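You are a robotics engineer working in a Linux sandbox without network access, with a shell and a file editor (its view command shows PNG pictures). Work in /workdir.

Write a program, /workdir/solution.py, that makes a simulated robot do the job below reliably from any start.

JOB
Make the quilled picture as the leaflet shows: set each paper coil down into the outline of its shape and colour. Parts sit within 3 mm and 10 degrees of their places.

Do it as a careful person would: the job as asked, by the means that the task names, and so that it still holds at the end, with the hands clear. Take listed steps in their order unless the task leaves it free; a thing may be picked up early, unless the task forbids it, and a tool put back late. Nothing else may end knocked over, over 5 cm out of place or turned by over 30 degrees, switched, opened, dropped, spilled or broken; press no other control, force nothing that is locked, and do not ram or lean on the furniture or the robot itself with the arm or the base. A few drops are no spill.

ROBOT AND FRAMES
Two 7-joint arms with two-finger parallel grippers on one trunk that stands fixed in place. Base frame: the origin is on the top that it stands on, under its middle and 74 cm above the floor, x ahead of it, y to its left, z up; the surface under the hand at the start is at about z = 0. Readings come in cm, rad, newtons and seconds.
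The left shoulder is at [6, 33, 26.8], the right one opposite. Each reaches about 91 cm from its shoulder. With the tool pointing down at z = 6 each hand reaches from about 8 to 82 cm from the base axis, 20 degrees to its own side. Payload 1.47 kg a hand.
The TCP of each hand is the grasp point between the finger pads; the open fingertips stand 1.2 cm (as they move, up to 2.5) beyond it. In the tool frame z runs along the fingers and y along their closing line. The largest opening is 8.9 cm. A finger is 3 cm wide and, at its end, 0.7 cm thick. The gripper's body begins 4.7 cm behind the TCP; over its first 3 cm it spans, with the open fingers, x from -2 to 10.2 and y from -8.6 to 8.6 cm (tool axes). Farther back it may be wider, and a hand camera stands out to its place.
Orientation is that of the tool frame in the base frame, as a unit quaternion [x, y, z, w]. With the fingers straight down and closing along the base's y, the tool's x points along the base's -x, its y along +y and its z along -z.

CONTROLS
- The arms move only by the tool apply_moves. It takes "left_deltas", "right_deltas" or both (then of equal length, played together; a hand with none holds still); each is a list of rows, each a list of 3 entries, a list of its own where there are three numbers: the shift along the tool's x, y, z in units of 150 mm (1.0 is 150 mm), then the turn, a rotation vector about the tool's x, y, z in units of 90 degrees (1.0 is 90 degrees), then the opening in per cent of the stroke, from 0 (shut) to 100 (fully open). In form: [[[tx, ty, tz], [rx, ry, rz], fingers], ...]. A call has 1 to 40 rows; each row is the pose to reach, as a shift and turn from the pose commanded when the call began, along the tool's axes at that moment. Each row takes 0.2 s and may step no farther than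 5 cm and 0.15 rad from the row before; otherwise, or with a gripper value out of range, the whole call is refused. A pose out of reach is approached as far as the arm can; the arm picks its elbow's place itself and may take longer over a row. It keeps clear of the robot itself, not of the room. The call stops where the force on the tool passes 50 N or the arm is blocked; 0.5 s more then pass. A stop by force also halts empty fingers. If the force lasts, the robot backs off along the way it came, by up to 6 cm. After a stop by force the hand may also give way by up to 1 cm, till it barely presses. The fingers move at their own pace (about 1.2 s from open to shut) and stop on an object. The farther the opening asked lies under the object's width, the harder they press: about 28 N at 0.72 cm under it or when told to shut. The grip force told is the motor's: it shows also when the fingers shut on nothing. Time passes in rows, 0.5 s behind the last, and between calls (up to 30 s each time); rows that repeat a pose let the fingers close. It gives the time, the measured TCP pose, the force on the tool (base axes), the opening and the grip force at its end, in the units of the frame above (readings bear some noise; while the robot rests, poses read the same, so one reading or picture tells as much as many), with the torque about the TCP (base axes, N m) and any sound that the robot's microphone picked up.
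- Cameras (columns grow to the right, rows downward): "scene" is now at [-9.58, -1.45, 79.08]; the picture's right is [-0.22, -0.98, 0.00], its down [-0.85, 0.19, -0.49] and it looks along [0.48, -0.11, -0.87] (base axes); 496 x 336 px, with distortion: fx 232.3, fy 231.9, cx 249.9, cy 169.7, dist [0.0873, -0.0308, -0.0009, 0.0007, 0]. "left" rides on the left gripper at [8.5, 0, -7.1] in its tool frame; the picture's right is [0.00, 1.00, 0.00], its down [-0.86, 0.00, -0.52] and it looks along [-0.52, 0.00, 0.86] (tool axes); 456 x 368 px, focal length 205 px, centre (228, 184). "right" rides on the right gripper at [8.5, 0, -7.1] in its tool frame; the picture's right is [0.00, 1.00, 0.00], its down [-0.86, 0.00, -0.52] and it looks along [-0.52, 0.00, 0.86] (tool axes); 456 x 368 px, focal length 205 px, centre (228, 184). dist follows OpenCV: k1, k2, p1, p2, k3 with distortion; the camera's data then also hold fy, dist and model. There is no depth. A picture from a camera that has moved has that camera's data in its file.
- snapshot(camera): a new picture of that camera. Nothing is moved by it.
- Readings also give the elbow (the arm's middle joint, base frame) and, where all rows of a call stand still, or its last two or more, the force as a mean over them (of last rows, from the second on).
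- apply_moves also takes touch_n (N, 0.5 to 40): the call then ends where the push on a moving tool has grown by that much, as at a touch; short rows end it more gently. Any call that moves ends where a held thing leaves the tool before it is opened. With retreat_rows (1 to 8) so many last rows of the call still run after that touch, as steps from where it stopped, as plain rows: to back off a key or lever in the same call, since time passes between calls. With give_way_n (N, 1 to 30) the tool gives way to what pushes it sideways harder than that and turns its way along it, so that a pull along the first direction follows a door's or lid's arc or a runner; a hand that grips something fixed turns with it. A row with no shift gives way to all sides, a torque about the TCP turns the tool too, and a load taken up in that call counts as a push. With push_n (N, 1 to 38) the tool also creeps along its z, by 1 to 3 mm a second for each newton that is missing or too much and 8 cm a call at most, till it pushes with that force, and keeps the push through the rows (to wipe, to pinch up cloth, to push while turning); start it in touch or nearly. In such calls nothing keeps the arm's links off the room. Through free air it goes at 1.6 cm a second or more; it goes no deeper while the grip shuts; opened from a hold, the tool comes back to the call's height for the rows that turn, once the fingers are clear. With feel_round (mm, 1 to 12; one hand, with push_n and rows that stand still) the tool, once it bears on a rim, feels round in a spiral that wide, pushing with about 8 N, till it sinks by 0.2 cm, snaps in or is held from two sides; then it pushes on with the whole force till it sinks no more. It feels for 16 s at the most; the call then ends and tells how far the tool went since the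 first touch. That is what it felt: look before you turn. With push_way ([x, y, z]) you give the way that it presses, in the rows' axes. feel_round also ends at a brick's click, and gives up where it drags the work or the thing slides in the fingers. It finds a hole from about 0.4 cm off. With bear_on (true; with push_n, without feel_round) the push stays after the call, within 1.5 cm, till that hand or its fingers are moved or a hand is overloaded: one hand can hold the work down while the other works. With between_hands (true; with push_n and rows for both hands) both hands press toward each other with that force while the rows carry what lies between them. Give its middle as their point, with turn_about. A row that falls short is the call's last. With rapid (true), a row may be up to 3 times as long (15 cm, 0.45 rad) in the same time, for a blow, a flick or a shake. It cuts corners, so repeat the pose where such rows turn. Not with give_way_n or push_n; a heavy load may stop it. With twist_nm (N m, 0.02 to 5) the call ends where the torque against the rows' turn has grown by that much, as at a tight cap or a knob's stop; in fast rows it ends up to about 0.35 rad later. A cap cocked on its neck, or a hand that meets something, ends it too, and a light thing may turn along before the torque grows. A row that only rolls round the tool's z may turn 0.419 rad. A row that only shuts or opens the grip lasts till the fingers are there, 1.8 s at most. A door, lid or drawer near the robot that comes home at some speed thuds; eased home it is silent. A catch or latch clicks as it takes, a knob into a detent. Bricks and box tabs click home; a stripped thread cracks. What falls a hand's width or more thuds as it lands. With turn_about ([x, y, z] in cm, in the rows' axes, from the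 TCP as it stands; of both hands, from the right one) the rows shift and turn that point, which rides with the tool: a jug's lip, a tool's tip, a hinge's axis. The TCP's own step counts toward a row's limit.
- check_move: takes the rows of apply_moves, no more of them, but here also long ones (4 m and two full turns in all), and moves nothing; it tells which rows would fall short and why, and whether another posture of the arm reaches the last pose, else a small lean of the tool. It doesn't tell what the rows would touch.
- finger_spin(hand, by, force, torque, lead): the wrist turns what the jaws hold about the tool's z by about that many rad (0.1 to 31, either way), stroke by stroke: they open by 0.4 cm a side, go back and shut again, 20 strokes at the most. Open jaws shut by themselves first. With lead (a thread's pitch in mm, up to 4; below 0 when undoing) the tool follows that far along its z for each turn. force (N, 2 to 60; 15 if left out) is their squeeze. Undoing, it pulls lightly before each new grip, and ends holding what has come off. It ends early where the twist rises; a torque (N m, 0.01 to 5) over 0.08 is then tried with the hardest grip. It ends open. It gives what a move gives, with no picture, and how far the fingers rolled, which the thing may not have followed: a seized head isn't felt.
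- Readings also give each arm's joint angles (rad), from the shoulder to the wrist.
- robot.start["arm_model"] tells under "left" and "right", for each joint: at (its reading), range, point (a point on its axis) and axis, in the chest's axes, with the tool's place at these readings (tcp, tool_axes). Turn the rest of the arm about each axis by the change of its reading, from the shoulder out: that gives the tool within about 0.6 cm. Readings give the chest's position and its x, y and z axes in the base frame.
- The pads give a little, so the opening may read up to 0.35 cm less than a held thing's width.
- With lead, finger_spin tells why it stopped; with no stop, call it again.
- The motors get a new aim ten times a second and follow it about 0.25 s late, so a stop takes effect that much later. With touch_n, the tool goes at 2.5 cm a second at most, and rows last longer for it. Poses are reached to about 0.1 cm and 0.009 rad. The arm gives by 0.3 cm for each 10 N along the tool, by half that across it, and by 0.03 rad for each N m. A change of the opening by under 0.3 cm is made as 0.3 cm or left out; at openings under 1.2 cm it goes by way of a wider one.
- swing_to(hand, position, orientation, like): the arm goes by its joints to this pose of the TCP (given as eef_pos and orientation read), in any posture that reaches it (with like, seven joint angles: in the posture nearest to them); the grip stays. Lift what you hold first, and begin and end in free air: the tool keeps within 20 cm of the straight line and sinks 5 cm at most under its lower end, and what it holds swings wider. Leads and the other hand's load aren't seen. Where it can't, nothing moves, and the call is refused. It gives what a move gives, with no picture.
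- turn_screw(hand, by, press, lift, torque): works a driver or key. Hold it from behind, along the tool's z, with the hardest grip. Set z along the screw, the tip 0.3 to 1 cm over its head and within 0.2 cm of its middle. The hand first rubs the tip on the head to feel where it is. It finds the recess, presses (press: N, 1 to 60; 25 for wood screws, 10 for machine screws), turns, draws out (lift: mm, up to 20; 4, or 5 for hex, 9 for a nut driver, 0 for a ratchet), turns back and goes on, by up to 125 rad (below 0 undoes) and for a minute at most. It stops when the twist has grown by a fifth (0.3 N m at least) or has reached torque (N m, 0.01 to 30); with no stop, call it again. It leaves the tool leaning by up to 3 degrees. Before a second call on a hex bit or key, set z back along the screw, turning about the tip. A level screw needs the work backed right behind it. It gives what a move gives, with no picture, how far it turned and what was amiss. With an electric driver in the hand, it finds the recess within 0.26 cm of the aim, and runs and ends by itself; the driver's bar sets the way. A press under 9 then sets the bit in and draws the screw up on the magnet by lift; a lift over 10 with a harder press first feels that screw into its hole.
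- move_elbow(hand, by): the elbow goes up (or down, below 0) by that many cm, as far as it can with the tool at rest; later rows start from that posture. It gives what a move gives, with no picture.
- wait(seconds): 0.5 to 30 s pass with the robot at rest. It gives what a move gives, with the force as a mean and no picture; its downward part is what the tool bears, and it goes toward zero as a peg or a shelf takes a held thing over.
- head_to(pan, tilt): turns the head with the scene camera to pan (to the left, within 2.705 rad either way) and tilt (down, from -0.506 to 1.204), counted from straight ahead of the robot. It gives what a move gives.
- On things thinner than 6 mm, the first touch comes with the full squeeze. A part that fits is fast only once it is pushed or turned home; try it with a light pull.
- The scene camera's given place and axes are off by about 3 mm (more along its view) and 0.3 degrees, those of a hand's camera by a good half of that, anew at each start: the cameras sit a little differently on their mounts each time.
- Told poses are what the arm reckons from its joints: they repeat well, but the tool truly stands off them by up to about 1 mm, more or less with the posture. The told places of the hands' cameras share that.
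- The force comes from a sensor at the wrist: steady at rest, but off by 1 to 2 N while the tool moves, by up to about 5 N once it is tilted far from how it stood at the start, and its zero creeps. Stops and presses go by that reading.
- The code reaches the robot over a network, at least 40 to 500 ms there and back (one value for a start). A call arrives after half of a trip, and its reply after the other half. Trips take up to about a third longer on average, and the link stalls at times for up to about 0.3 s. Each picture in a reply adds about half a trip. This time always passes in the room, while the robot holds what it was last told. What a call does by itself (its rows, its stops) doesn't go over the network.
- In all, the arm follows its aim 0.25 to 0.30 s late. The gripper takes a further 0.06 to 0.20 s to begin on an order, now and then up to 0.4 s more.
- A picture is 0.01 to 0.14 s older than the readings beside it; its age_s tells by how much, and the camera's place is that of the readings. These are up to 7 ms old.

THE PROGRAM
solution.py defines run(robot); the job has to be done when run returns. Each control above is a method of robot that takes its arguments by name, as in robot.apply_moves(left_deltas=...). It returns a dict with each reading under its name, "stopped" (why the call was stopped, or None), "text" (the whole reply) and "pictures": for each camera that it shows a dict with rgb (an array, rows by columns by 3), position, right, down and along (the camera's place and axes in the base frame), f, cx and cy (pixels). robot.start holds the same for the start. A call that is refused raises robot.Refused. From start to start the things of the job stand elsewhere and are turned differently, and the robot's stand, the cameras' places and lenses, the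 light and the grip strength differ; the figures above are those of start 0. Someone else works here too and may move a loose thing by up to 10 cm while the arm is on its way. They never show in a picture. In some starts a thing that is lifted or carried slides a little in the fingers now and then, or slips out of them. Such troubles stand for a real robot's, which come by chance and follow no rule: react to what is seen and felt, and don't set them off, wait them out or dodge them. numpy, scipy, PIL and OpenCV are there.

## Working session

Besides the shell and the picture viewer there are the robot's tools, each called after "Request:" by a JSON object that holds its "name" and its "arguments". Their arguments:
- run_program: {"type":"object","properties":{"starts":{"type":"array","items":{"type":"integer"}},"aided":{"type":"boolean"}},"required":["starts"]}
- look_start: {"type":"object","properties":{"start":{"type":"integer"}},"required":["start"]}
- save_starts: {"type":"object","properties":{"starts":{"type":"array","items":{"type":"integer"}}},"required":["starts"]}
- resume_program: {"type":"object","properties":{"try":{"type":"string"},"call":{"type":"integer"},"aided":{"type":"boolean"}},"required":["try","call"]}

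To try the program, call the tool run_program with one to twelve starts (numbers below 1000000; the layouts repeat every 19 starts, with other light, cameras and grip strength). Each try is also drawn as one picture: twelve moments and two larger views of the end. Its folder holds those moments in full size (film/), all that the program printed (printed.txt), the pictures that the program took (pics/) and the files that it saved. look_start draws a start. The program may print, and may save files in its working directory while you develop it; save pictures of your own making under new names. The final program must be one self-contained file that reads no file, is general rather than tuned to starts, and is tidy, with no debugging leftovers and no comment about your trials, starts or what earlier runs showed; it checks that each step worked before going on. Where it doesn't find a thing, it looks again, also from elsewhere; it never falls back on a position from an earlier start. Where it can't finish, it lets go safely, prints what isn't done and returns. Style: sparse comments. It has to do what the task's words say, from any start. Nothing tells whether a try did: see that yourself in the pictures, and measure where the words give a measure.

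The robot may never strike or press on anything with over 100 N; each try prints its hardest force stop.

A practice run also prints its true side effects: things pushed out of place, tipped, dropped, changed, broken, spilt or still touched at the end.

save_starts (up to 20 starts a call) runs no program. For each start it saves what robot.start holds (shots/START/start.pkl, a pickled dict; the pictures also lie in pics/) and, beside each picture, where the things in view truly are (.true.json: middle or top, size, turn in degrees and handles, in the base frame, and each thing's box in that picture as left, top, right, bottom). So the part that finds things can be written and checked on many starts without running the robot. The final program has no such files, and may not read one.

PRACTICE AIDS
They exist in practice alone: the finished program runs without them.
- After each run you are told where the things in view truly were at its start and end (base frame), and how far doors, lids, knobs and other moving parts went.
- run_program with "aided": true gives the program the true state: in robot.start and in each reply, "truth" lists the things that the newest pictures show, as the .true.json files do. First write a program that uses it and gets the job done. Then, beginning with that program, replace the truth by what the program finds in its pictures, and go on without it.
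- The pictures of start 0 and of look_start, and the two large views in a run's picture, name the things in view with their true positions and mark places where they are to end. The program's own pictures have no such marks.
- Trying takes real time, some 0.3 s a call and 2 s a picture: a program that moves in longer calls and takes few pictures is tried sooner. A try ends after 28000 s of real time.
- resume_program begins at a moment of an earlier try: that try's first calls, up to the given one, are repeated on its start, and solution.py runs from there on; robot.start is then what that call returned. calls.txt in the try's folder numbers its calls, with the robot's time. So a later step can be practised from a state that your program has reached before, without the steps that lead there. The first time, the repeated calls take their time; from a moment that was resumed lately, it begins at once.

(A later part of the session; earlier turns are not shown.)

```bash
cd /workdir && cat src/c_spot.py src/d_table.py
```

```text
GRAIN_CELL = 0.05


def resting_poses(colour, lying):
    """The ways in which a coil can rest on a level surface at z = 0."""
    form, length, width, _ = KINDS[colour]
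    pointed = form in ('petal', 'wing')
    if lying:
        slope = math.asin(width / (2 * length - width)) if pointed else 0.0
        rest = rigid((0, 0, width / 2), (0, -slope, 0)) @ rigid(turn=(np.pi / 2, 0, 0))
    else:
        rest = rigid((0, 0, COIL_HEIGHT / 2))
    span = 360 if pointed else 1 if form == 'round' and not lying else 180
    return [flat(0, 0, 0, math.radians(degrees)) @ rest for degrees in range(0, span, 15)]


def match_shape(view, colour, evidence, foot, poses):
    """Slides the coil's image in each pose over the evidence round a foot point; gives the pose that covers most."""
    centre = view.project(foot + (0, 0, COIL_HEIGHT / 2))
    scale = view.f / max(3.0, (foot - view.camera[:3, 3]) @ view.camera[:3, 2])
    half = int(scale * (0.5 * KINDS[colour].length + 1.3)) + 2
    slack = int(scale * 1.6) + 2
    corner = np.round(centre).astype(int) - half
    size = 2 * (half + slack) + 1
    patch = cv2.warpAffine(evidence, np.float32([[1, 0, slack - corner[0]], [0, 1, slack - corner[1]]]), (size, size))
    best = (None, -np.inf)
    for pose in poses:
        T = rigid(foot - np.r_[carry(pose, prism(colour).mean(0))[:2], 0]) @ pose
        template = view.paint(np.zeros((2 * half + 1,) * 2, np.float32), [carry(T, prism(colour))], corner)
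        _, score, _, place = cv2.minMaxLoc(cv2.matchTemplate(patch, template, cv2.TM_CCORR))
        if score > best[1]:
            T[:3, 3] = view.ground(view.project(T[:3, 3]) + np.array(place) - slack, T[2, 3])[0]
            best = (T, score)
    return best[0]


def coverage(view, colour, T, evidence, hidden):
    """Share of a coil's image that is in sight, and how much more its colour shows inside that image than round it."""
    inside = view.paint(np.zeros(hidden.shape, np.uint8), [carry(T, prism(colour))])
    area = cv2.contourArea(cv2.convexHull(view.project(carry(T, prism(colour))).astype(np.float32)))
    kernel = np.ones((3, 3), np.uint8)
    ring = (cv2.dilate(inside, kernel, iterations=4) > cv2.dilate(inside, kernel)) & (hidden == 0)
    core = (cv2.erode(inside, kernel) > 0) & (hidden == 0)
    if core.sum() < 4 or ring.sum() < 4:
        return 0.0, 0.0
    seen = min(1.0, (inside > hidden).sum() / area)
    return seen, float((evidence[core] > -0.3).mean() - (evidence[ring] > 0.4).mean())


def spot_coils(view, colour, hidden, floor):
    """Poses and scores of this colour's coils; floor gives the surface's height at a place, or None if none can lie there."""
    evidence = np.where(hidden > 0, 0, view.evidence(colour)).astype(np.float32)
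    blobs = cv2.morphologyEx((evidence > 0.35).astype(np.uint8), cv2.MORPH_OPEN, np.ones((2, 2), np.uint8))
    count, _, stats, centres = cv2.connectedComponentsWithStats(blobs)
    found, taken = [], np.zeros_like(hidden)
    for k in sorted(range(1, count), key=lambda k: -stats[k, cv2.CC_STAT_AREA])[:12]:
        foot = view.ground(centres[k], MAT_Z + COIL_HEIGHT / 2)[0]
        distance = np.linalg.norm(foot - view.camera[:3, 3])
        area = stats[k, cv2.CC_STAT_AREA] * (distance / view.f) ** 2
        if floor(foot) is None or taken[tuple(np.round(centres[k][::-1]).astype(int))] or not 0.7 < area < 40:
            continue
        z = floor(foot)
        foot = view.ground(centres[k], z + COIL_HEIGHT / 2)[0] - (0, 0, COIL_HEIGHT / 2)
        best = (None, 0.0)
        for lying in (False, True) if distance < 25 else (False,):
            T = match_shape(view, colour, evidence, foot, resting_poses(colour, lying))
            agree = 0.7
            if distance < 45:
                T, agree = fit_coil([view], colour, T, LEVEL, reaches=(3, 1.5, 1.5))
            seen, contrast = coverage(view, colour, T, evidence, hidden)
            score = min(seen / 0.6, 1.0) * contrast * (0.5 + 0.5 * agree) - 0.05 * lying
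            if score > best[1]:
                best = (T, score)
            if score > 0.9:
                break
        if best[1] > 0.45:
            found.append(best)
            view.paint(taken, [carry(best[0], prism(colour))])
    return found


def overlap(views, maps, solid):
    """The evidence summed over a solid's image in all the views."""
    total = 0.0
    for view, evidence in zip(views, maps):
        pixels = view.project(solid)
        (u0, v0), (u1, v1) = np.clip([pixels.min(0), pixels.max(0) + 2], 0, evidence.shape[::-1]).astype(int)
        if u1 > u0 and v1 > v0:
            patch = evidence[v0:v1, u0:u1]
            total += float((view.paint(np.zeros_like(patch), [solid], (u0, v0)) * patch).sum())
    return total


def locate_coil(views, maps, colour, around, floor):
    """The pose, tilted in any way, whose image best covers the evidence in several views; and how well, up to 1."""
    maps = [np.pad(evidence[1:-1, 1:-1], 1) for evidence in maps]
    steps = np.arange(-12, 12.1, 0.3)
    places = np.stack(np.meshgrid(around[0] + steps, around[1] + steps, np.arange(0.8, 5.5, 0.4)), -1)
    votes = sum(view.sample(view.project(places), cv2.blur(evidence, (13, 13))) for view, evidence in zip(views, maps))
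    centre = places[np.unravel_index(votes.argmax(), votes.shape)]
    ground = floor(centre)
    if ground is None or votes.max() < 0.2 * len(views):
        return None, 0.0
    middle = prism(colour).mean(0) * 0.5
    scale = sum(np.linalg.norm(centre - view.camera[:3, 3]) ** -2 * view.f ** 2 for view in views)

    def merit(T):
        solid = carry(T, prism(colour) - middle)
        return overlap(views, maps, solid) / scale - max(0.0, ground - solid[:, 2].min())

    def climb(T, count, reach):
        best = merit(T)
        for size in np.geomspace(reach, reach / 4, count):
            trial = nudged(T, size * random.normal(size=6) * (random.random(6) < 0.6))
            best, T = max((best, T), (merit(trial), trial), key=lambda option: option[0])
        return T
    random = np.random.default_rng(0)
    poses = [flat(*centre, spin) @ rigid(turn=(tilt, 0, 0)) @ flat(0, 0, 0, yaw - spin)
             for tilt in np.radians([0, 30, 60, 90]) for spin in np.radians(np.arange(0, 360 if tilt else 1, 30))
             for yaw in np.radians(np.arange(0, 1 if KINDS[colour].form == 'round' else 360, 30))]
    for keep, count, reach in ((24, 40, 0.3), (6, 150, 0.2), (2, 200, 0.08)):
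        poses = [climb(T, count, reach) for T in sorted(poses, key=merit)[-keep:]]
    T = max(poses, key=merit) @ rigid(-middle)
    if T[2, 2] < 0:
        T = T @ rigid(turn=(np.pi, 0, 0))
    solid = carry(T, prism(colour))
    return T, overlap(views, maps, solid) / max(1.0, overlap(views, [np.ones_like(m) for m in maps], solid))


def grain(view, colour, T, margin):
    """The fine lines on a coil's top face, drawn in the coil's frame and evened out against the light."""
    _, length, width, _ = KINDS[colour]
    middle = T @ rigid((contour(colour)[0][:, 0].max() - length / 2, 0, 0))
    top, _ = view.top_view(middle, (length / 2 + margin, width / 2 + margin), GRAIN_CELL, COIL_HEIGHT / 2)
    shade = np.log(top.sum(-1) + 0.08)
    lines = cv2.GaussianBlur(shade, (0, 0), 0.55) - cv2.GaussianBlur(shade, (0, 0), 1.1)
    return (lines / np.sqrt(cv2.GaussianBlur(lines ** 2, (0, 0), 4) + 0.01 ** 2)).astype(np.float32)


def displacement(before, after, colour, T):
    """How far a coil's top shows shifted from one picture to the next, and how well it is recognised there."""
    sample, field = grain(before, colour, T, 0.0), grain(after, colour, T, 0.8)
    ring = contour(colour, -0.05)[0][:, :2]
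    ring = (ring - (ring.min(0) + ring.max(0)) / 2) / GRAIN_CELL + (np.array(sample.shape[::-1]) - 1) / 2
    face = cv2.fillConvexPoly(np.zeros_like(sample), np.round(ring).astype(np.int32), 1)
    energy = cv2.matchTemplate(field ** 2, face, cv2.TM_CCORR) * (sample ** 2 * face).sum()
    match = cv2.matchTemplate(field, sample * face, cv2.TM_CCORR) / np.sqrt(np.maximum(energy, 1e-6))
    _, score, _, place = cv2.minMaxLoc(match)
    return GRAIN_CELL * (np.array(place) - (np.array(match.shape[::-1]) - 1) / 2), score
# ---------------------------------------------------------------- what lies where

class Coil:
    def __init__(self, colour, pose, distance=0.0, score=1.0):
        self.colour, self.pose, self.distance, self.score = colour, pose, distance, score
        self.examined, self.failed, self.view = False, [], None

    def doubt(self):
        self.examined, self.distance, self.score = False, 0.0, 0.1

    @property
    def solid(self):
        return carry(self.pose, prism(self.colour))


class Obstacle:
    """An upright convex block round some points."""

    def __init__(self, points, owner=None):
        ring = cv2.convexHull(points[:, :2].astype(np.float32))[:, 0].astype(float)
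        ring = cv2.approxPolyDP(ring.astype(np.float32), 0.02, True)[:, 0].astype(float)
        sides = unit(np.roll(ring, -1, 0) - ring)
        self.normals = np.c_[sides[:, 1], -sides[:, 0]]
        self.offsets = (self.normals * ring).sum(1)
        self.top, self.owner = points[:, 2].max(), owner

    def gap(self, points):
        """Least clearance of the points; heights are known better than places, so they count double."""
        beside = (points[:, :2] @ self.normals.T - self.offsets).max(1)
        return float(np.maximum(beside, 2 * (points[:, 2] - self.top)).min())


def border(size, width, z0, z1):
    x, y = np.array(size) / 2
    return [box(-x, -x + width, -y, y, z0, z1), box(x - width, x, -y, y, z0, z1),
            box(-x, x, -y, -y + width, z0, z1), box(-x, x, y - width, y, z0, z1)]


class Table:
    def __init__(self, board, tray):
        self.board, self.tray = board, tray
        self.coils, self.filled = [], set()

    def empty_outlines(self, colour):
        return [i for i, outline in enumerate(OUTLINES) if outline[0] == colour and i not in self.filled]

    def seated(self):
        return [Coil(OUTLINES[i][0], self.board @ seat(i)) for i in self.filled]

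    def solids(self, but=None):
        return [coil.solid for coil in self.seated() + self.coils if coil is not but]

    def screen(self, view, held):
        """Mask of what hides the board's rims and frame."""
        ends = [(carry(coil.pose, contour(coil.colour)[0]), coil.pose[2, 3] + COIL_HEIGHT / 2) for coil in self.seated()]
        tops = [np.vstack([at_height(ring, RIM_Z), at_height(ring, z)]) for ring, z in ends]
        return np.maximum(view.cover([coil.solid for coil in self.coils] + held, 3), view.cover(tops, 1))

    def on_board(self, point, margin=0.0):
        return bool((np.abs(carry(inverse(self.board), point)[:2]) < np.array(BOARD_SIZE) / 2 + margin).all())

    def in_tray(self, point, margin=0.0):
        return bool((np.abs(carry(inverse(self.tray), point)[:2]) < np.array(TRAY_SIZE) / 2 + margin).all())

    def floor(self, point):
        if self.overhang(np.array([[point[0], point[1], 0.0]])) > 0 or point[0] < -5 or not self.in_tray(point, 30):
            return None
        return CANVAS_Z if self.on_board(point) else MAT_Z if self.in_tray(point, 0.3) else 0.0

    def overhang(self, points):
        """How far the points reach into the space kept for the leaflet, which leans back behind the tray, or the wall."""
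        x, y, z = carry(inverse(self.tray), points).T
        limit = np.minimum(TRAY_SIZE[0] / 2 + 2.4 + 0.47 * z + 2 * np.maximum(np.abs(y) - 30, 0), 32)
        return float((x - limit).max())

    def obstacles(self):
        x, y = np.array(BOARD_SIZE) / 2
        outer = np.array(TRAY_SIZE) + 2 * TRAY_RIM_WIDTH
        blocks = [Obstacle(carry(self.board, box(-x, x, -y, y, 0, RIM_Z))), Obstacle(box(-200, 200, -200, 200, -1, 0)),
                  Obstacle(carry(self.tray, box(-outer[0] / 2, outer[0] / 2, -outer[1] / 2, outer[1] / 2, 0, MAT_Z)))]
        blocks += [Obstacle(carry(self.tray, b)) for b in border(outer, TRAY_RIM_WIDTH, 0, TRAY_RIM_Z)]
        return blocks + [Obstacle(coil.solid, coil) for coil in self.seated() + self.coils]

    def hollow(self, index, grow):
        ring = carry(self.board @ seat(index), contour(OUTLINES[index][0], grow)[0])
        return np.vstack([at_height(ring, CANVAS_Z), at_height(ring, RIM_Z)])

    def lookalikes(self, colour):
        """Parts of the picture itself that have a coil's colour."""
        parts = [coil.solid for coil in self.seated() if coil.colour == colour]
        parts += [self.hollow(i, 0.3) for i in self.empty_outlines(colour)]
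        if colour in ('brown', 'orange', 'red'):
            parts += [carry(self.board, b) for b in border(np.add(BOARD_SIZE, 0.2), FRAME_WIDTH + 0.2, MAT_Z, RIM_Z + 0.1)]
        return parts

    def update(self, view, held=()):
        """Takes the loose coils of a picture into the list, and strikes those whose place it shows to be bare."""
        eye = view.camera[:3, 3]
        for colour in KINDS:
            if not self.empty_outlines(colour):
                self.coils = [coil for coil in self.coils if coil.colour != colour]
                continue
            known = [coil.solid for coil in self.seated() + [coil for coil in self.coils if coil.examined]]
            hidden = view.cover(self.lookalikes(colour) + known + list(held), 1)
            unseen = [coil for coil in self.coils if coil.colour == colour and not coil.examined]
            for pose, score in spot_coils(view, colour, hidden, self.floor):
                distance = float(np.linalg.norm(pose[:3, 3] - eye))
                coil = min(unseen, key=lambda coil: apart(coil.pose, pose), default=None)
                if coil is None or apart(coil.pose, pose) > 2.5:
                    self.coils.append(Coil(colour, pose, distance, score))
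                    continue
                unseen.remove(coil)
                coil.view = view
                better = distance / score ** 2 < 1.3 * coil.distance / coil.score ** 2
                if better or apart(coil.pose, pose) > 0.05 * distance / score:
                    coil.pose, coil.distance, coil.score = pose, distance, score
            for coil in unseen:
                if np.linalg.norm(coil.pose[:3, 3] - eye) < max(22.0, coil.distance):
                    others = view.cover(self.lookalikes(colour) + list(held) + self.solids(coil), 1)
                    seen, contrast = coverage(view, colour, coil.pose, view.evidence(colour), others)
                    if seen > 0.6 and contrast < 0.3:
                        self.coils.remove(coil)

    def doubtful(self, coil):
        """Whether a close look has shown the coil other than standing plainly beside the board."""
        odd = coil.score < 0.68 or lean(coil.pose) > 0.1 or self.on_board(coil.pose[:3, 3])
        return odd and not coil.examined and coil.distance < 25

    def locate(self, views, colour, around):
        """Lists a coil that lies near a point, however it has come to rest; gives it, or None."""
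        earlier = [coil for coil in self.coils
                   if coil.colour == colour and self.doubtful(coil) and apart(coil.pose, rigid(around)) < 12]
        self.coils = [coil for coil in self.coils if coil not in earlier]
        alike = self.lookalikes(colour) + [coil.solid for coil in self.coils if coil.colour == colour]
        maps = []
        for view in views:
            evidence = view.evidence(colour).astype(np.float32)
            evidence = np.where(view.cover(self.solids(), 0) > 0, np.maximum(evidence, 0), evidence)
            maps.append(np.where(view.cover(alike, 1) > 0, 0, evidence))
        pose, score = locate_coil(views, maps, colour, around, self.floor)
        if score < 0.25:
            return None
        pose, agree = fit_coil(views, colour, pose, FREE, alike, reaches=(2, 1.5, 1.5))
        coil = Coil(colour, pose, 0.0, agree)
        coil.examined, coil.failed = True, sum((old.failed for old in earlier), [])
        self.coils.append(coil)
        return coil

    def missing(self, views):
        """Filled outlines over which the views show no coil standing."""
        empty = set()
        for index in self.filled:
            colour, rest = OUTLINES[index][0], self.board @ seat(index)
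            others = [coil.solid for coil in self.seated() + self.coils if apart(coil.pose, rest) > 0.1]
            shown = np.concatenate([view.evidence(colour)[
                view.paint(np.zeros_like(view.hand), [carry(rest, prism(colour))])
                > view.cover(others + [self.hollow(index, 0.1)], 1)] for view in views])
            if len(shown) > 40 and (shown > 0.2).mean() < 0.35:
                empty.add(index)
        return empty
```

```bash
cd /workdir && cat src/e_hand.py src/f_plan.py
```

```text
# ---------------------------------------------------------------- the hands

STROKE = 8.87
TRAVEL_Z, SWING_Z = 7.8, 12.5
UPPER_ARM, FOREARM, WRIST_OFFSET, WRIST_LENGTH = 29.77, 35.11, 7.6, 24.67
NEAREST_WRIST, FARTHEST_WRIST = 14.0, 63.3
WRIST_TURN = math.radians(152)
ELBOW_ROOM = 51.0
POINT_DOWN = np.diag([1.0, -1.0, -1.0, 1.0])


def tool_pose(position, yaw, tilt=(0, 0)):
    """The tool pointing down with its camera toward yaw, then tilted by a level rotation vector."""
    return rigid(position, (tilt[0], tilt[1], 0)) @ rigid(turn=(0, 0, yaw)) @ POINT_DOWN


def yaw_and_tilt(tool):
    axis = np.cross((0, 0, -1), tool[:3, 2])
    tilt = unit(axis) * math.atan2(np.linalg.norm(axis), -tool[2, 2])
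    return heading(rigid(turn=-tilt) @ tool), tilt[:2]


def backed_off(tool):
    """The tool drawn back along its own axis to the travel height."""
    return tool @ rigid((0, 0, min(-2.0, (TRAVEL_Z - tool[2, 3]) / tool[2, 2])))


def line(start, end, step):
    shift, turn = np.split(twist(inverse(start) @ end), 2)
    count = max(1, math.ceil(np.linalg.norm(shift) / step), math.ceil(np.linalg.norm(turn) / 0.1))
    return [start @ rigid(shift * k / count, turn * k / count) for k in range(1, count + 1)]


def hand_corners(opening):
    """Outermost points of the camera, the finger links, the body, the wrist and the fingertips, in the tool frame."""
    links, tips = 4.4 + opening / 2, 0.7 + opening / 2
    return np.vstack([box(7, 10.4, -2.2, 2.2, -4.5, -8), box(-2.2, 2.2, -links, links, -3.5, -8),
                      box(-4, 4, -5.5, 5.5, -7, -15), box(-6, 6, -6, 6, -20, -32), box(-1.5, 1.5, -tips, tips, 0, 2.5)])


def finger_points(opening):
    """Points over the end faces of both fingers and of their thicker roots, in the tool frame."""
    tip = fingertip(opening)
    across = [(0.0, tip), (0.35, tip), (0.7, tip), (1.0, tip - 1.5), (1.3, tip - 1.5), (2.6, tip - 3.2)]
    half = np.array([(x, opening / 2 + y, z) for x in np.linspace(-1.5, 1.5, 13) for y, z in across])
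    return np.vstack([half, half * (1, -1, 1)])


class Hand:
    def __init__(self, robot, side, table):
        self.robot, self.side, self.table = robot, side, table
        self.sign = 1 if side == 'left' else -1
        self.shoulder = np.array([6.0, 33.0 * self.sign, 26.8])
        self.correction, self.white = np.eye(4), None
        self.bias = np.zeros(3)
        self.opening = STROKE
        self.hold, self.parked = None, False
        self.read(robot.start)

    def read(self, reply):
        self.pose = rigid(self.bias + reply[self.side + '_eef_pos'],
                          Rotation.from_quat(reply[self.side + '_orientation']).as_rotvec())
        self.width, self.squeeze = reply[self.side + '_gripper_width'], reply[self.side + '_grip_force']
        self.joints = reply[self.side + '_joint angles']
        self.stopped = reply['stopped']

    def snapshot(self):
        return self.robot.snapshot(camera=self.side)['pictures'][self.side]

    def look(self):
        view = View(self.snapshot(), self.white, self.correction, self.width)
        self.bias += 0.4 * np.clip(view.tool[:3, 3] - self.pose[:3, 3], -0.2, 0.2)
        self.pose = view.tool
        return view

    def grips(self):
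        return self.squeeze > 4 and self.width > self.opening + 0.1

    # ------------------------------------------------------------ where the arm can go

    def bearing(self, point):
        return math.atan2(point[1] - self.shoulder[1], point[0] - self.shoulder[0])

    def across(self, point):
        """How far a point lies from the tray's middle toward this hand's own side."""
        return self.sign * carry(inverse(self.table.tray), point)[1]

    def turn(self, tool):
        """The wrist's turn: zero where the camera stands on the side away from the shoulder."""
        return wrap(yaw_and_tilt(tool)[0] - self.bearing(tool[:3, 3]))

    def wrist(self, tool):
        """The wrist joint's direction and distance from the arm's upright axis, and its height over the shoulder."""
        flange = tool[:3, 3] - WRIST_LENGTH * tool[:3, 2] - self.shoulder
        way = unit(flange * (1, 1, 0))
        slope = math.atan2(-tool[:3, 2] @ way, -tool[2, 2])
        return way, flange @ way - WRIST_OFFSET * math.cos(slope), flange[2] + WRIST_OFFSET * math.sin(slope)

    def stretch(self, tool):
        return math.hypot(*self.wrist(tool)[1:])

    def cramped(self, tool):
        """By how much the tool is so near the shoulder that the arm folds up or puts its elbow to the right-hand wall."""
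        way, radius, height = self.wrist(tool)
        span = math.hypot(radius, height)
        bend = math.acos(np.clip((UPPER_ARM ** 2 + span ** 2 - FOREARM ** 2) / (2 * UPPER_ARM * span), -1, 1))
        elbow = self.shoulder + UPPER_ARM * math.sin(math.atan2(radius, height) - bend) * way
        return max(NEAREST_WRIST - radius, -self.sign * self.across(elbow) - ELBOW_ROOM)

    def reaches(self, tool, opening):
        corners = carry(tool, hand_corners(opening))
        return (abs(self.turn(tool)) <= WRIST_TURN and corners[:-8, 2].min() > 3.4 and self.across(tool[:3, 3]) < 53
                and self.table.overhang(corners) <= 0 and self.stretch(tool) <= FARTHEST_WRIST
                and max(self.cramped(tool), self.cramped(backed_off(tool))) <= 0)

    def fitted(self, position, turn, tilt=(0, 0), tight=-1.5, room=0.7):
        """The tool at this place and wrist turn, moved out from the shoulder and back from the leaflet as needed."""
        corners = hand_corners(max(self.opening, self.width))
        for _ in range(8):
            bearing = self.bearing(position)
            pose = tool_pose(position, bearing + turn, tilt)
            out, back = np.clip([self.cramped(pose) - tight, self.table.overhang(carry(pose, corners)) + room], 0, 4)
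            if max(out, back) < 0.01:
                break
            position = position + out * np.array([math.cos(bearing), math.sin(bearing), 0]) - back * self.table.tray[:3, 0]
        return pose

    def path(self, start, end):
        """Poses from start to end that unwind the wrist the right way and bend round the shoulder and the leaflet."""
        corners = hand_corners(max(self.opening, self.width))
        ends = np.array([np.r_[T[:3, 3], self.turn(T), yaw_and_tilt(T)[1], self.cramped(T),
                               -self.table.overhang(carry(T, corners))] for T in (start, end)])
        poses = []
        for t in np.linspace(0, 1, 61):
            state = ends[0] + t * (ends[1] - ends[0])
            spare = min(1.0, 8 * t, 8 * (1 - t))
            poses.append(self.fitted(state[:3], state[3], state[4:6], max(state[6], 0) - 1.3 * spare,
                                     min(state[7], 0) + 0.7 * spare))
        return poses

    def could_travel(self, end, last):
        dense = self.path(raised(self.pose, max(0.0, TRAVEL_Z - self.pose[2, 3])), end)
        reply = self.robot.check_move(**{self.side + '_deltas': self.rows(dense[10::10] + [last])})
        return 'every row is in reach' in reply['text']

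    # ------------------------------------------------------------ moving

    def rows(self, poses):
        back = inverse(self.pose)
        rows, last = [], np.zeros(3)
        for pose in poses:
            step = twist(back @ pose)
            other_way = step[3:] - 2 * np.pi * unit(step[3:])
            last = min(step[3:], other_way, key=lambda turn: np.linalg.norm(turn - last))
            rows.append([(step[:3] / 15).tolist(), (last / (np.pi / 2)).tolist(), 100 * self.opening / STROKE])
        return rows

    def play(self, poses, **options):
        for k in range(0, len(poses), 40):
            self.read(self.robot.apply_moves(**{self.side + '_deltas': self.rows(poses[k:k + 40])}, **options))
            if self.stopped:
                break

    def slide(self, end, step=1.5):
        self.play(line(self.pose, end, step))

    def set_opening(self, opening):
        self.opening = float(np.clip(opening, 0, STROKE))
        self.play([self.pose])

    def route(self, end, quick):
        poses, start = [], self.pose
        if start[2, 3] < TRAVEL_Z - 0.3:
            start = raised(start, TRAVEL_Z - start[2, 3])
            poses = line(self.pose, start, 1.4) + [start]
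        dense = self.path(start, end)
        steps = np.array([twist(inverse(a) @ b) for a, b in zip(dense, dense[1:])])
        effort = np.maximum(np.linalg.norm(steps[:, :3], axis=1) / 4.4,
                            np.linalg.norm(steps[:, 3:], axis=1) / (0.24 if quick else 0.135))
        done = np.r_[0, np.cumsum(effort + 1e-6)]
        ease = min(0.35, done[-1] / 3)
        marks = np.r_[np.linspace(ease, done[-1] - ease, math.ceil(done[-1] - 2 * ease) + 1), done[-1]]
        for place in np.interp(marks, done, np.arange(len(dense))):
            k = min(int(place), len(steps) - 1)
            poses.append(dense[k] @ rigid(*np.split(steps[k] * (place - k), 2)))
        return poses

    def straighten(self):
        """Swings the elbow back over the line from shoulder to hand, from which it drifts as the hand moves about."""
        drifted = abs(self.joints[2]) > (0.8 if self.hold else 0.5) or abs(self.turn(self.pose)) > WRIST_TURN + 0.15
        rise = max(0.0, SWING_Z - self.pose[2, 3])
        if not drifted or lean(self.pose) > 0.1 or (rise and self.cramped(raised(self.pose, rise)) > 0):
            return
        if rise:
            self.slide(raised(self.pose, rise), 2.5)
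        turn = float(np.clip(self.sign * self.joints[6], -2.3, 2.3))
        pose = self.fitted(self.pose[:3, 3], turn)
        like = [-self.sign * self.bearing(pose[:3, 3]), 0.0, 0.0, 2.4, 0.0, 0.8, self.sign * turn]
        with contextlib.suppress(self.robot.Refused):
            self.read(self.robot.swing_to(hand=self.side, position=pose[:3, 3].tolist(), like=like,
                                          orientation=Rotation.from_matrix(pose[:3, :3]).as_quat().tolist()))

    def travel(self, end):
        """Rises clear of the coils and goes to a pose at or above the travel height; tells whether it got there."""
        self.straighten()
        quick = self.hold is None
        self.play(self.route(end, quick), rapid=quick)
        miss = twist(inverse(self.pose) @ end)
        return np.linalg.norm(miss[:3]) < 0.8 and np.linalg.norm(miss[3:]) < 0.06
# ---------------------------------------------------------------- choosing a grip

Grasp = namedtuple('Grasp', 'cost coil hand tool width opening hold')
Target = namedtuple('Target', 'cost outline rest')
RELEASE = 0.45
LEAST_GAP = 0.18
DETOUR_COST = 25.0
CROSSING = 14.0


def clearance(obstacles, tool, opening, but=None):
    points = carry(tool, finger_points(opening))
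    return min(block.gap(points) for block in obstacles if but is None or block.owner is not but)


def tightness(gap):
    return 25 * max(0.0, 0.7 - gap) ** 2 + 40 * (gap < LEAST_GAP)


def nearby(obstacles, point):
    return [block for block in obstacles if block.gap(np.array([[point[0], point[1], -9.0]])) < 7]


def travel_cost(hand, start, end):
    return max(apart(start, end) / 22, abs(hand.turn(start) - hand.turn(end)) / 0.8)


def leaning(direction, degrees):
    return math.radians(degrees) * np.array([-math.sin(direction), math.cos(direction)])


def needed_lean(hand, point):
    """The least outward lean of the tool, in degrees, that keeps the wrist far enough from the arm's own base."""
    bearing = hand.bearing(point)
    for degrees in [0] + list(range(4, 40, 2)):
        tool = tool_pose(point, bearing, leaning(bearing, degrees)) @ rigid((0, 0, -2.4))
        if max(hand.cramped(tool), hand.cramped(backed_off(tool))) < (-0.8 if degrees else 0.0):
            break
    return degrees


def settled(hold):
    """A coil's pose in the tool frame once the flat pads have squared it up."""
    axis = hold[:3, 2]
    return nudged(hold, np.r_[0, 0, 0, np.cross(axis, unit(axis * (1, 0, 1)))])


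def approaches(coil, hand):
    """Attitudes of the tool, at the coil's place, with their costs; a lying coil is taken with a face to the camera."""
    point = coil.pose[:3, 3]
    bearing, least = hand.bearing(point), needed_lean(hand, point)
    if lean(coil.pose) > 0.8:
        for yaw in math.atan2(coil.pose[1, 2], coil.pose[0, 2]) + np.array([0, np.pi]):
            for pitch in (14, 0):
                yield tool_pose(point, yaw, leaning(bearing, least) + leaning(yaw, pitch)), 3 * (pitch == 0)
        return
    for extra in (0, 6, 12) if least else (0,):
        for degrees in range(0, 360, 15):
            askew = KINDS[coil.colour].form != 'round' and degrees % 180 != 0
            yaw = heading(coil.pose) + math.radians(degrees)
            yield tool_pose(point, yaw, leaning(bearing, least + extra)), 2 * askew + extra / 2


def grasps(coil, hand):
    """Ways for the hand to take a coil by its upper part, with the jaws on opposite sides."""
    lying = lean(coil.pose) > 0.8
    girth = carry(coil.pose, at_height(contour(coil.colour)[0], 0 if lying else COIL_HEIGHT / 2))
    shifts = {0.7: 0, 0: 3, -0.7: 6} if lying else {0: 0, 0.5: 0.6, -0.5: 0.6, 0.95: 2.5, -0.95: 2.5}
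    depths = {0.45: 0, 0.15: 5, -0.1: 10} if lying else {0.8: 0, 0.42: 5}
    for axes, cost in approaches(coil, hand):
        ring = carry(inverse(axes), girth)
        one, other = ring[ring[:, 1].argmin()], ring[ring[:, 1].argmax()]
        width = other[1] - one[1]
        if abs(other[0] - one[0]) > 0.2 * width:
            continue
        roll = abs(axes[:3, 1] @ coil.pose[:3, 2])
        cost += 40 * roll + 8 * (width > KINDS[coil.colour].width + 0.4) + 4 * max(0.0, abs(hand.turn(axes)) - 2.2)
        for shift, depth, spare in itertools.product(shifts, depths, (1.1, 0.6)):
            centre = (one + other) / 2 + (shift, 0, 0)
            centre[2] = max(one[2], other[2]) + depth - fingertip(width)
            tool = axes @ rigid(centre)
            repeats = sum(apart(tool, old) < 1 and abs(wrap(heading(tool) - heading(old))) < 0.4 for old in coil.failed)
            yield Grasp(cost + shifts[shift] + depths[depth] + 2.5 * (spare < 1) + 12 * repeats, coil, hand, tool, width,
                        width + spare + 2 * abs(depth) * roll, settled(inverse(tool) @ coil.pose))


def twins(colour):
    """Turns about its own axis after which a coil looks the same."""
    step = {'round': 20, 'leaf': 180, 'oval': 180}.get(KINDS[colour].form, 360)
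    return [flat(0, 0, 0, math.radians(degrees)) for degrees in range(0, 360, step)]


def setting_poses(hold, opening):
    """Tool poses that put the held coil on the mat over the origin: upright first, then less and less so."""
    axis = hold.pose[:3, 2] * np.sign(hold.pose[:3, 2] @ (0.5, 0, -1))
    needed = math.acos(min(1.0, -axis[2]))
    for angle in [min(needed, 0.92)] + [angle for angle in (0.8, 0.65, 0.45, 0.25, 0.0) if angle < needed]:
        attitude = POINT_DOWN @ rigid(turn=angle * unit(np.cross(axis, (0, 0, -1))))
        bottom = carry(attitude, hold.solid)[:, 2].min()
        lowest = min(bottom, carry(attitude, finger_points(opening))[:, 2].min() - 0.1)
        if bottom - lowest < 0.8 or angle == 0:
            yield rigid(np.r_[-carry(attitude, hold.pose[:3, 3])[:2], MAT_Z - lowest]) @ attitude


class Planner:
    """Weighs grips and outlines against each other for the table as it lies now; costs are roughly seconds."""

    def __init__(self, table):
        self.table = table
        self.obstacles = table.obstacles()
        self.round_outline = {}

    def target(self, hand, colour, hold, width, start):
        """The best empty outline for a coil held like this, or None."""
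        options = []
        for index in self.table.empty_outlines(colour):
            rest = self.table.board @ seat(index)
            for twin in twins(colour):
                tool = rest @ twin @ inverse(hold)
                cost = travel_cost(hand, start, tool) + 4 * max(0.0, abs(hand.turn(tool)) - 2.2)
                options.append((cost + 0.5 * max(0.0, hand.stretch(tool) - 56), index, twin, tool))
        best = None
        for cost, index, twin, tool in sorted(options, key=lambda option: option[0]):
            if best and cost >= best.cost:
                break
            if not hand.reaches(tool, width + RELEASE):
                continue
            if index not in self.round_outline:
                self.round_outline[index] = nearby(self.obstacles, tool[:3, 3])
            blocks = self.round_outline[index]
            gap = min(clearance(blocks, tool, width), clearance(blocks, tool, width + RELEASE))
            beside = [block for block in blocks if block.owner]
            cost += tightness(clearance(beside, tool, width + RELEASE)) if beside else 0
            if gap > LEAST_GAP and (not best or cost < best.cost):
                best = Target(cost, index, seat(index) @ twin)
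        return best

    def grasp(self, coils, hands, barred=()):
        """The best grip on any of the coils, and whether it also serves to set the coil into an outline."""
        options = []
        for coil in coils:
            blocks = nearby(self.obstacles, coil.pose[:3, 3])
            for hand in hands:
                if hand.across(coil.pose[:3, 3]) > -CROSSING:
                    options += [(g.cost + 3 * hand.parked + 0.6 * travel_cost(hand, hand.pose, g.tool), g, blocks)
                                for g in grasps(coil, hand)]
        best = (np.inf, None, False)
        for cost, g, blocks in sorted(options, key=lambda option: option[0]):
            if cost + 1 >= best[0]:
                break
            if any(apart(g.tool, T) < 2 and np.abs(g.tool - T)[:3, :3].max() < 0.08 for T in barred):
                continue
            gap = min(clearance(blocks, g.tool, opening, g.coil) for opening in (g.width, g.opening))
            if gap > -0.2 and g.hand.reaches(g.tool, g.opening):
                plain = lean(g.tool) < 0.02 and not g.coil.examined
                target = plain and self.target(g.hand, g.coil.colour, g.hold, g.width, g.tool)
                cost += tightness(gap) + (target.cost if target else DETOUR_COST)
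                best = min(best, (cost, g, bool(target)), key=lambda option: option[0])
        return best[1:]

    def free_places(self, hand):
        blocks = [block for block in self.obstacles if block.top > MAT_Z + 0.1]
        options = []
        for x, y in itertools.product(np.arange(-11, 11.1, 1.5), np.arange(-36, 36.1, 1.5)):
            point = carry(self.table.tray, (x, y, 0))
            room = min(block.gap(point[None] - (0, 0, 9)) for block in blocks)
            if room > 3.3 and hand.sign * y > -CROSSING and hand.cramped(tool_pose(point + (0, 0, TRAVEL_Z), 0)) < -1.5:
                cost = apart(rigid(point), hand.pose) / 20 + 1.5 * max(0.0, 5 - room) + max(0.0, abs(y) - 22) / 8
                options.append((cost, point))
        return [point for _, point in sorted(options, key=lambda option: option[0])]

    def spot(self, hand, hands):
        """A tool pose that stands the held coil on a free part of the mat, handy for the next grip; or None."""
        hold, places = hand.hold, self.free_places(hand)
        for setting in setting_poses(hold, hand.width + 1):
            options = []
            for point in places:
                tools = [flat(*point, math.radians(degrees)) @ setting for degrees in range(0, 360, 30)]
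                for tool in sorted(tools, key=lambda tool: abs(hand.turn(tool) - 0.6 * hand.turn(hand.pose))):
                    inward = tool[:3, 2] @ hand.wrist(tool)[0]
                    if inward < 0.35 - 0.9 * (lean(tool) > 0.6) and hand.reaches(tool, hand.width + 1):
                        options.append(tool)
                        if self.grasp([Coil(hold.colour, standing(tool @ hold.pose))], hands)[1]:
                            return tool
                if len(options) > 60:
                    break
            if options:
                return options[0]
        return None


def standing(T):
    return flat(T[0, 3], T[1, 3], MAT_Z + COIL_HEIGHT / 2, heading(T))
```

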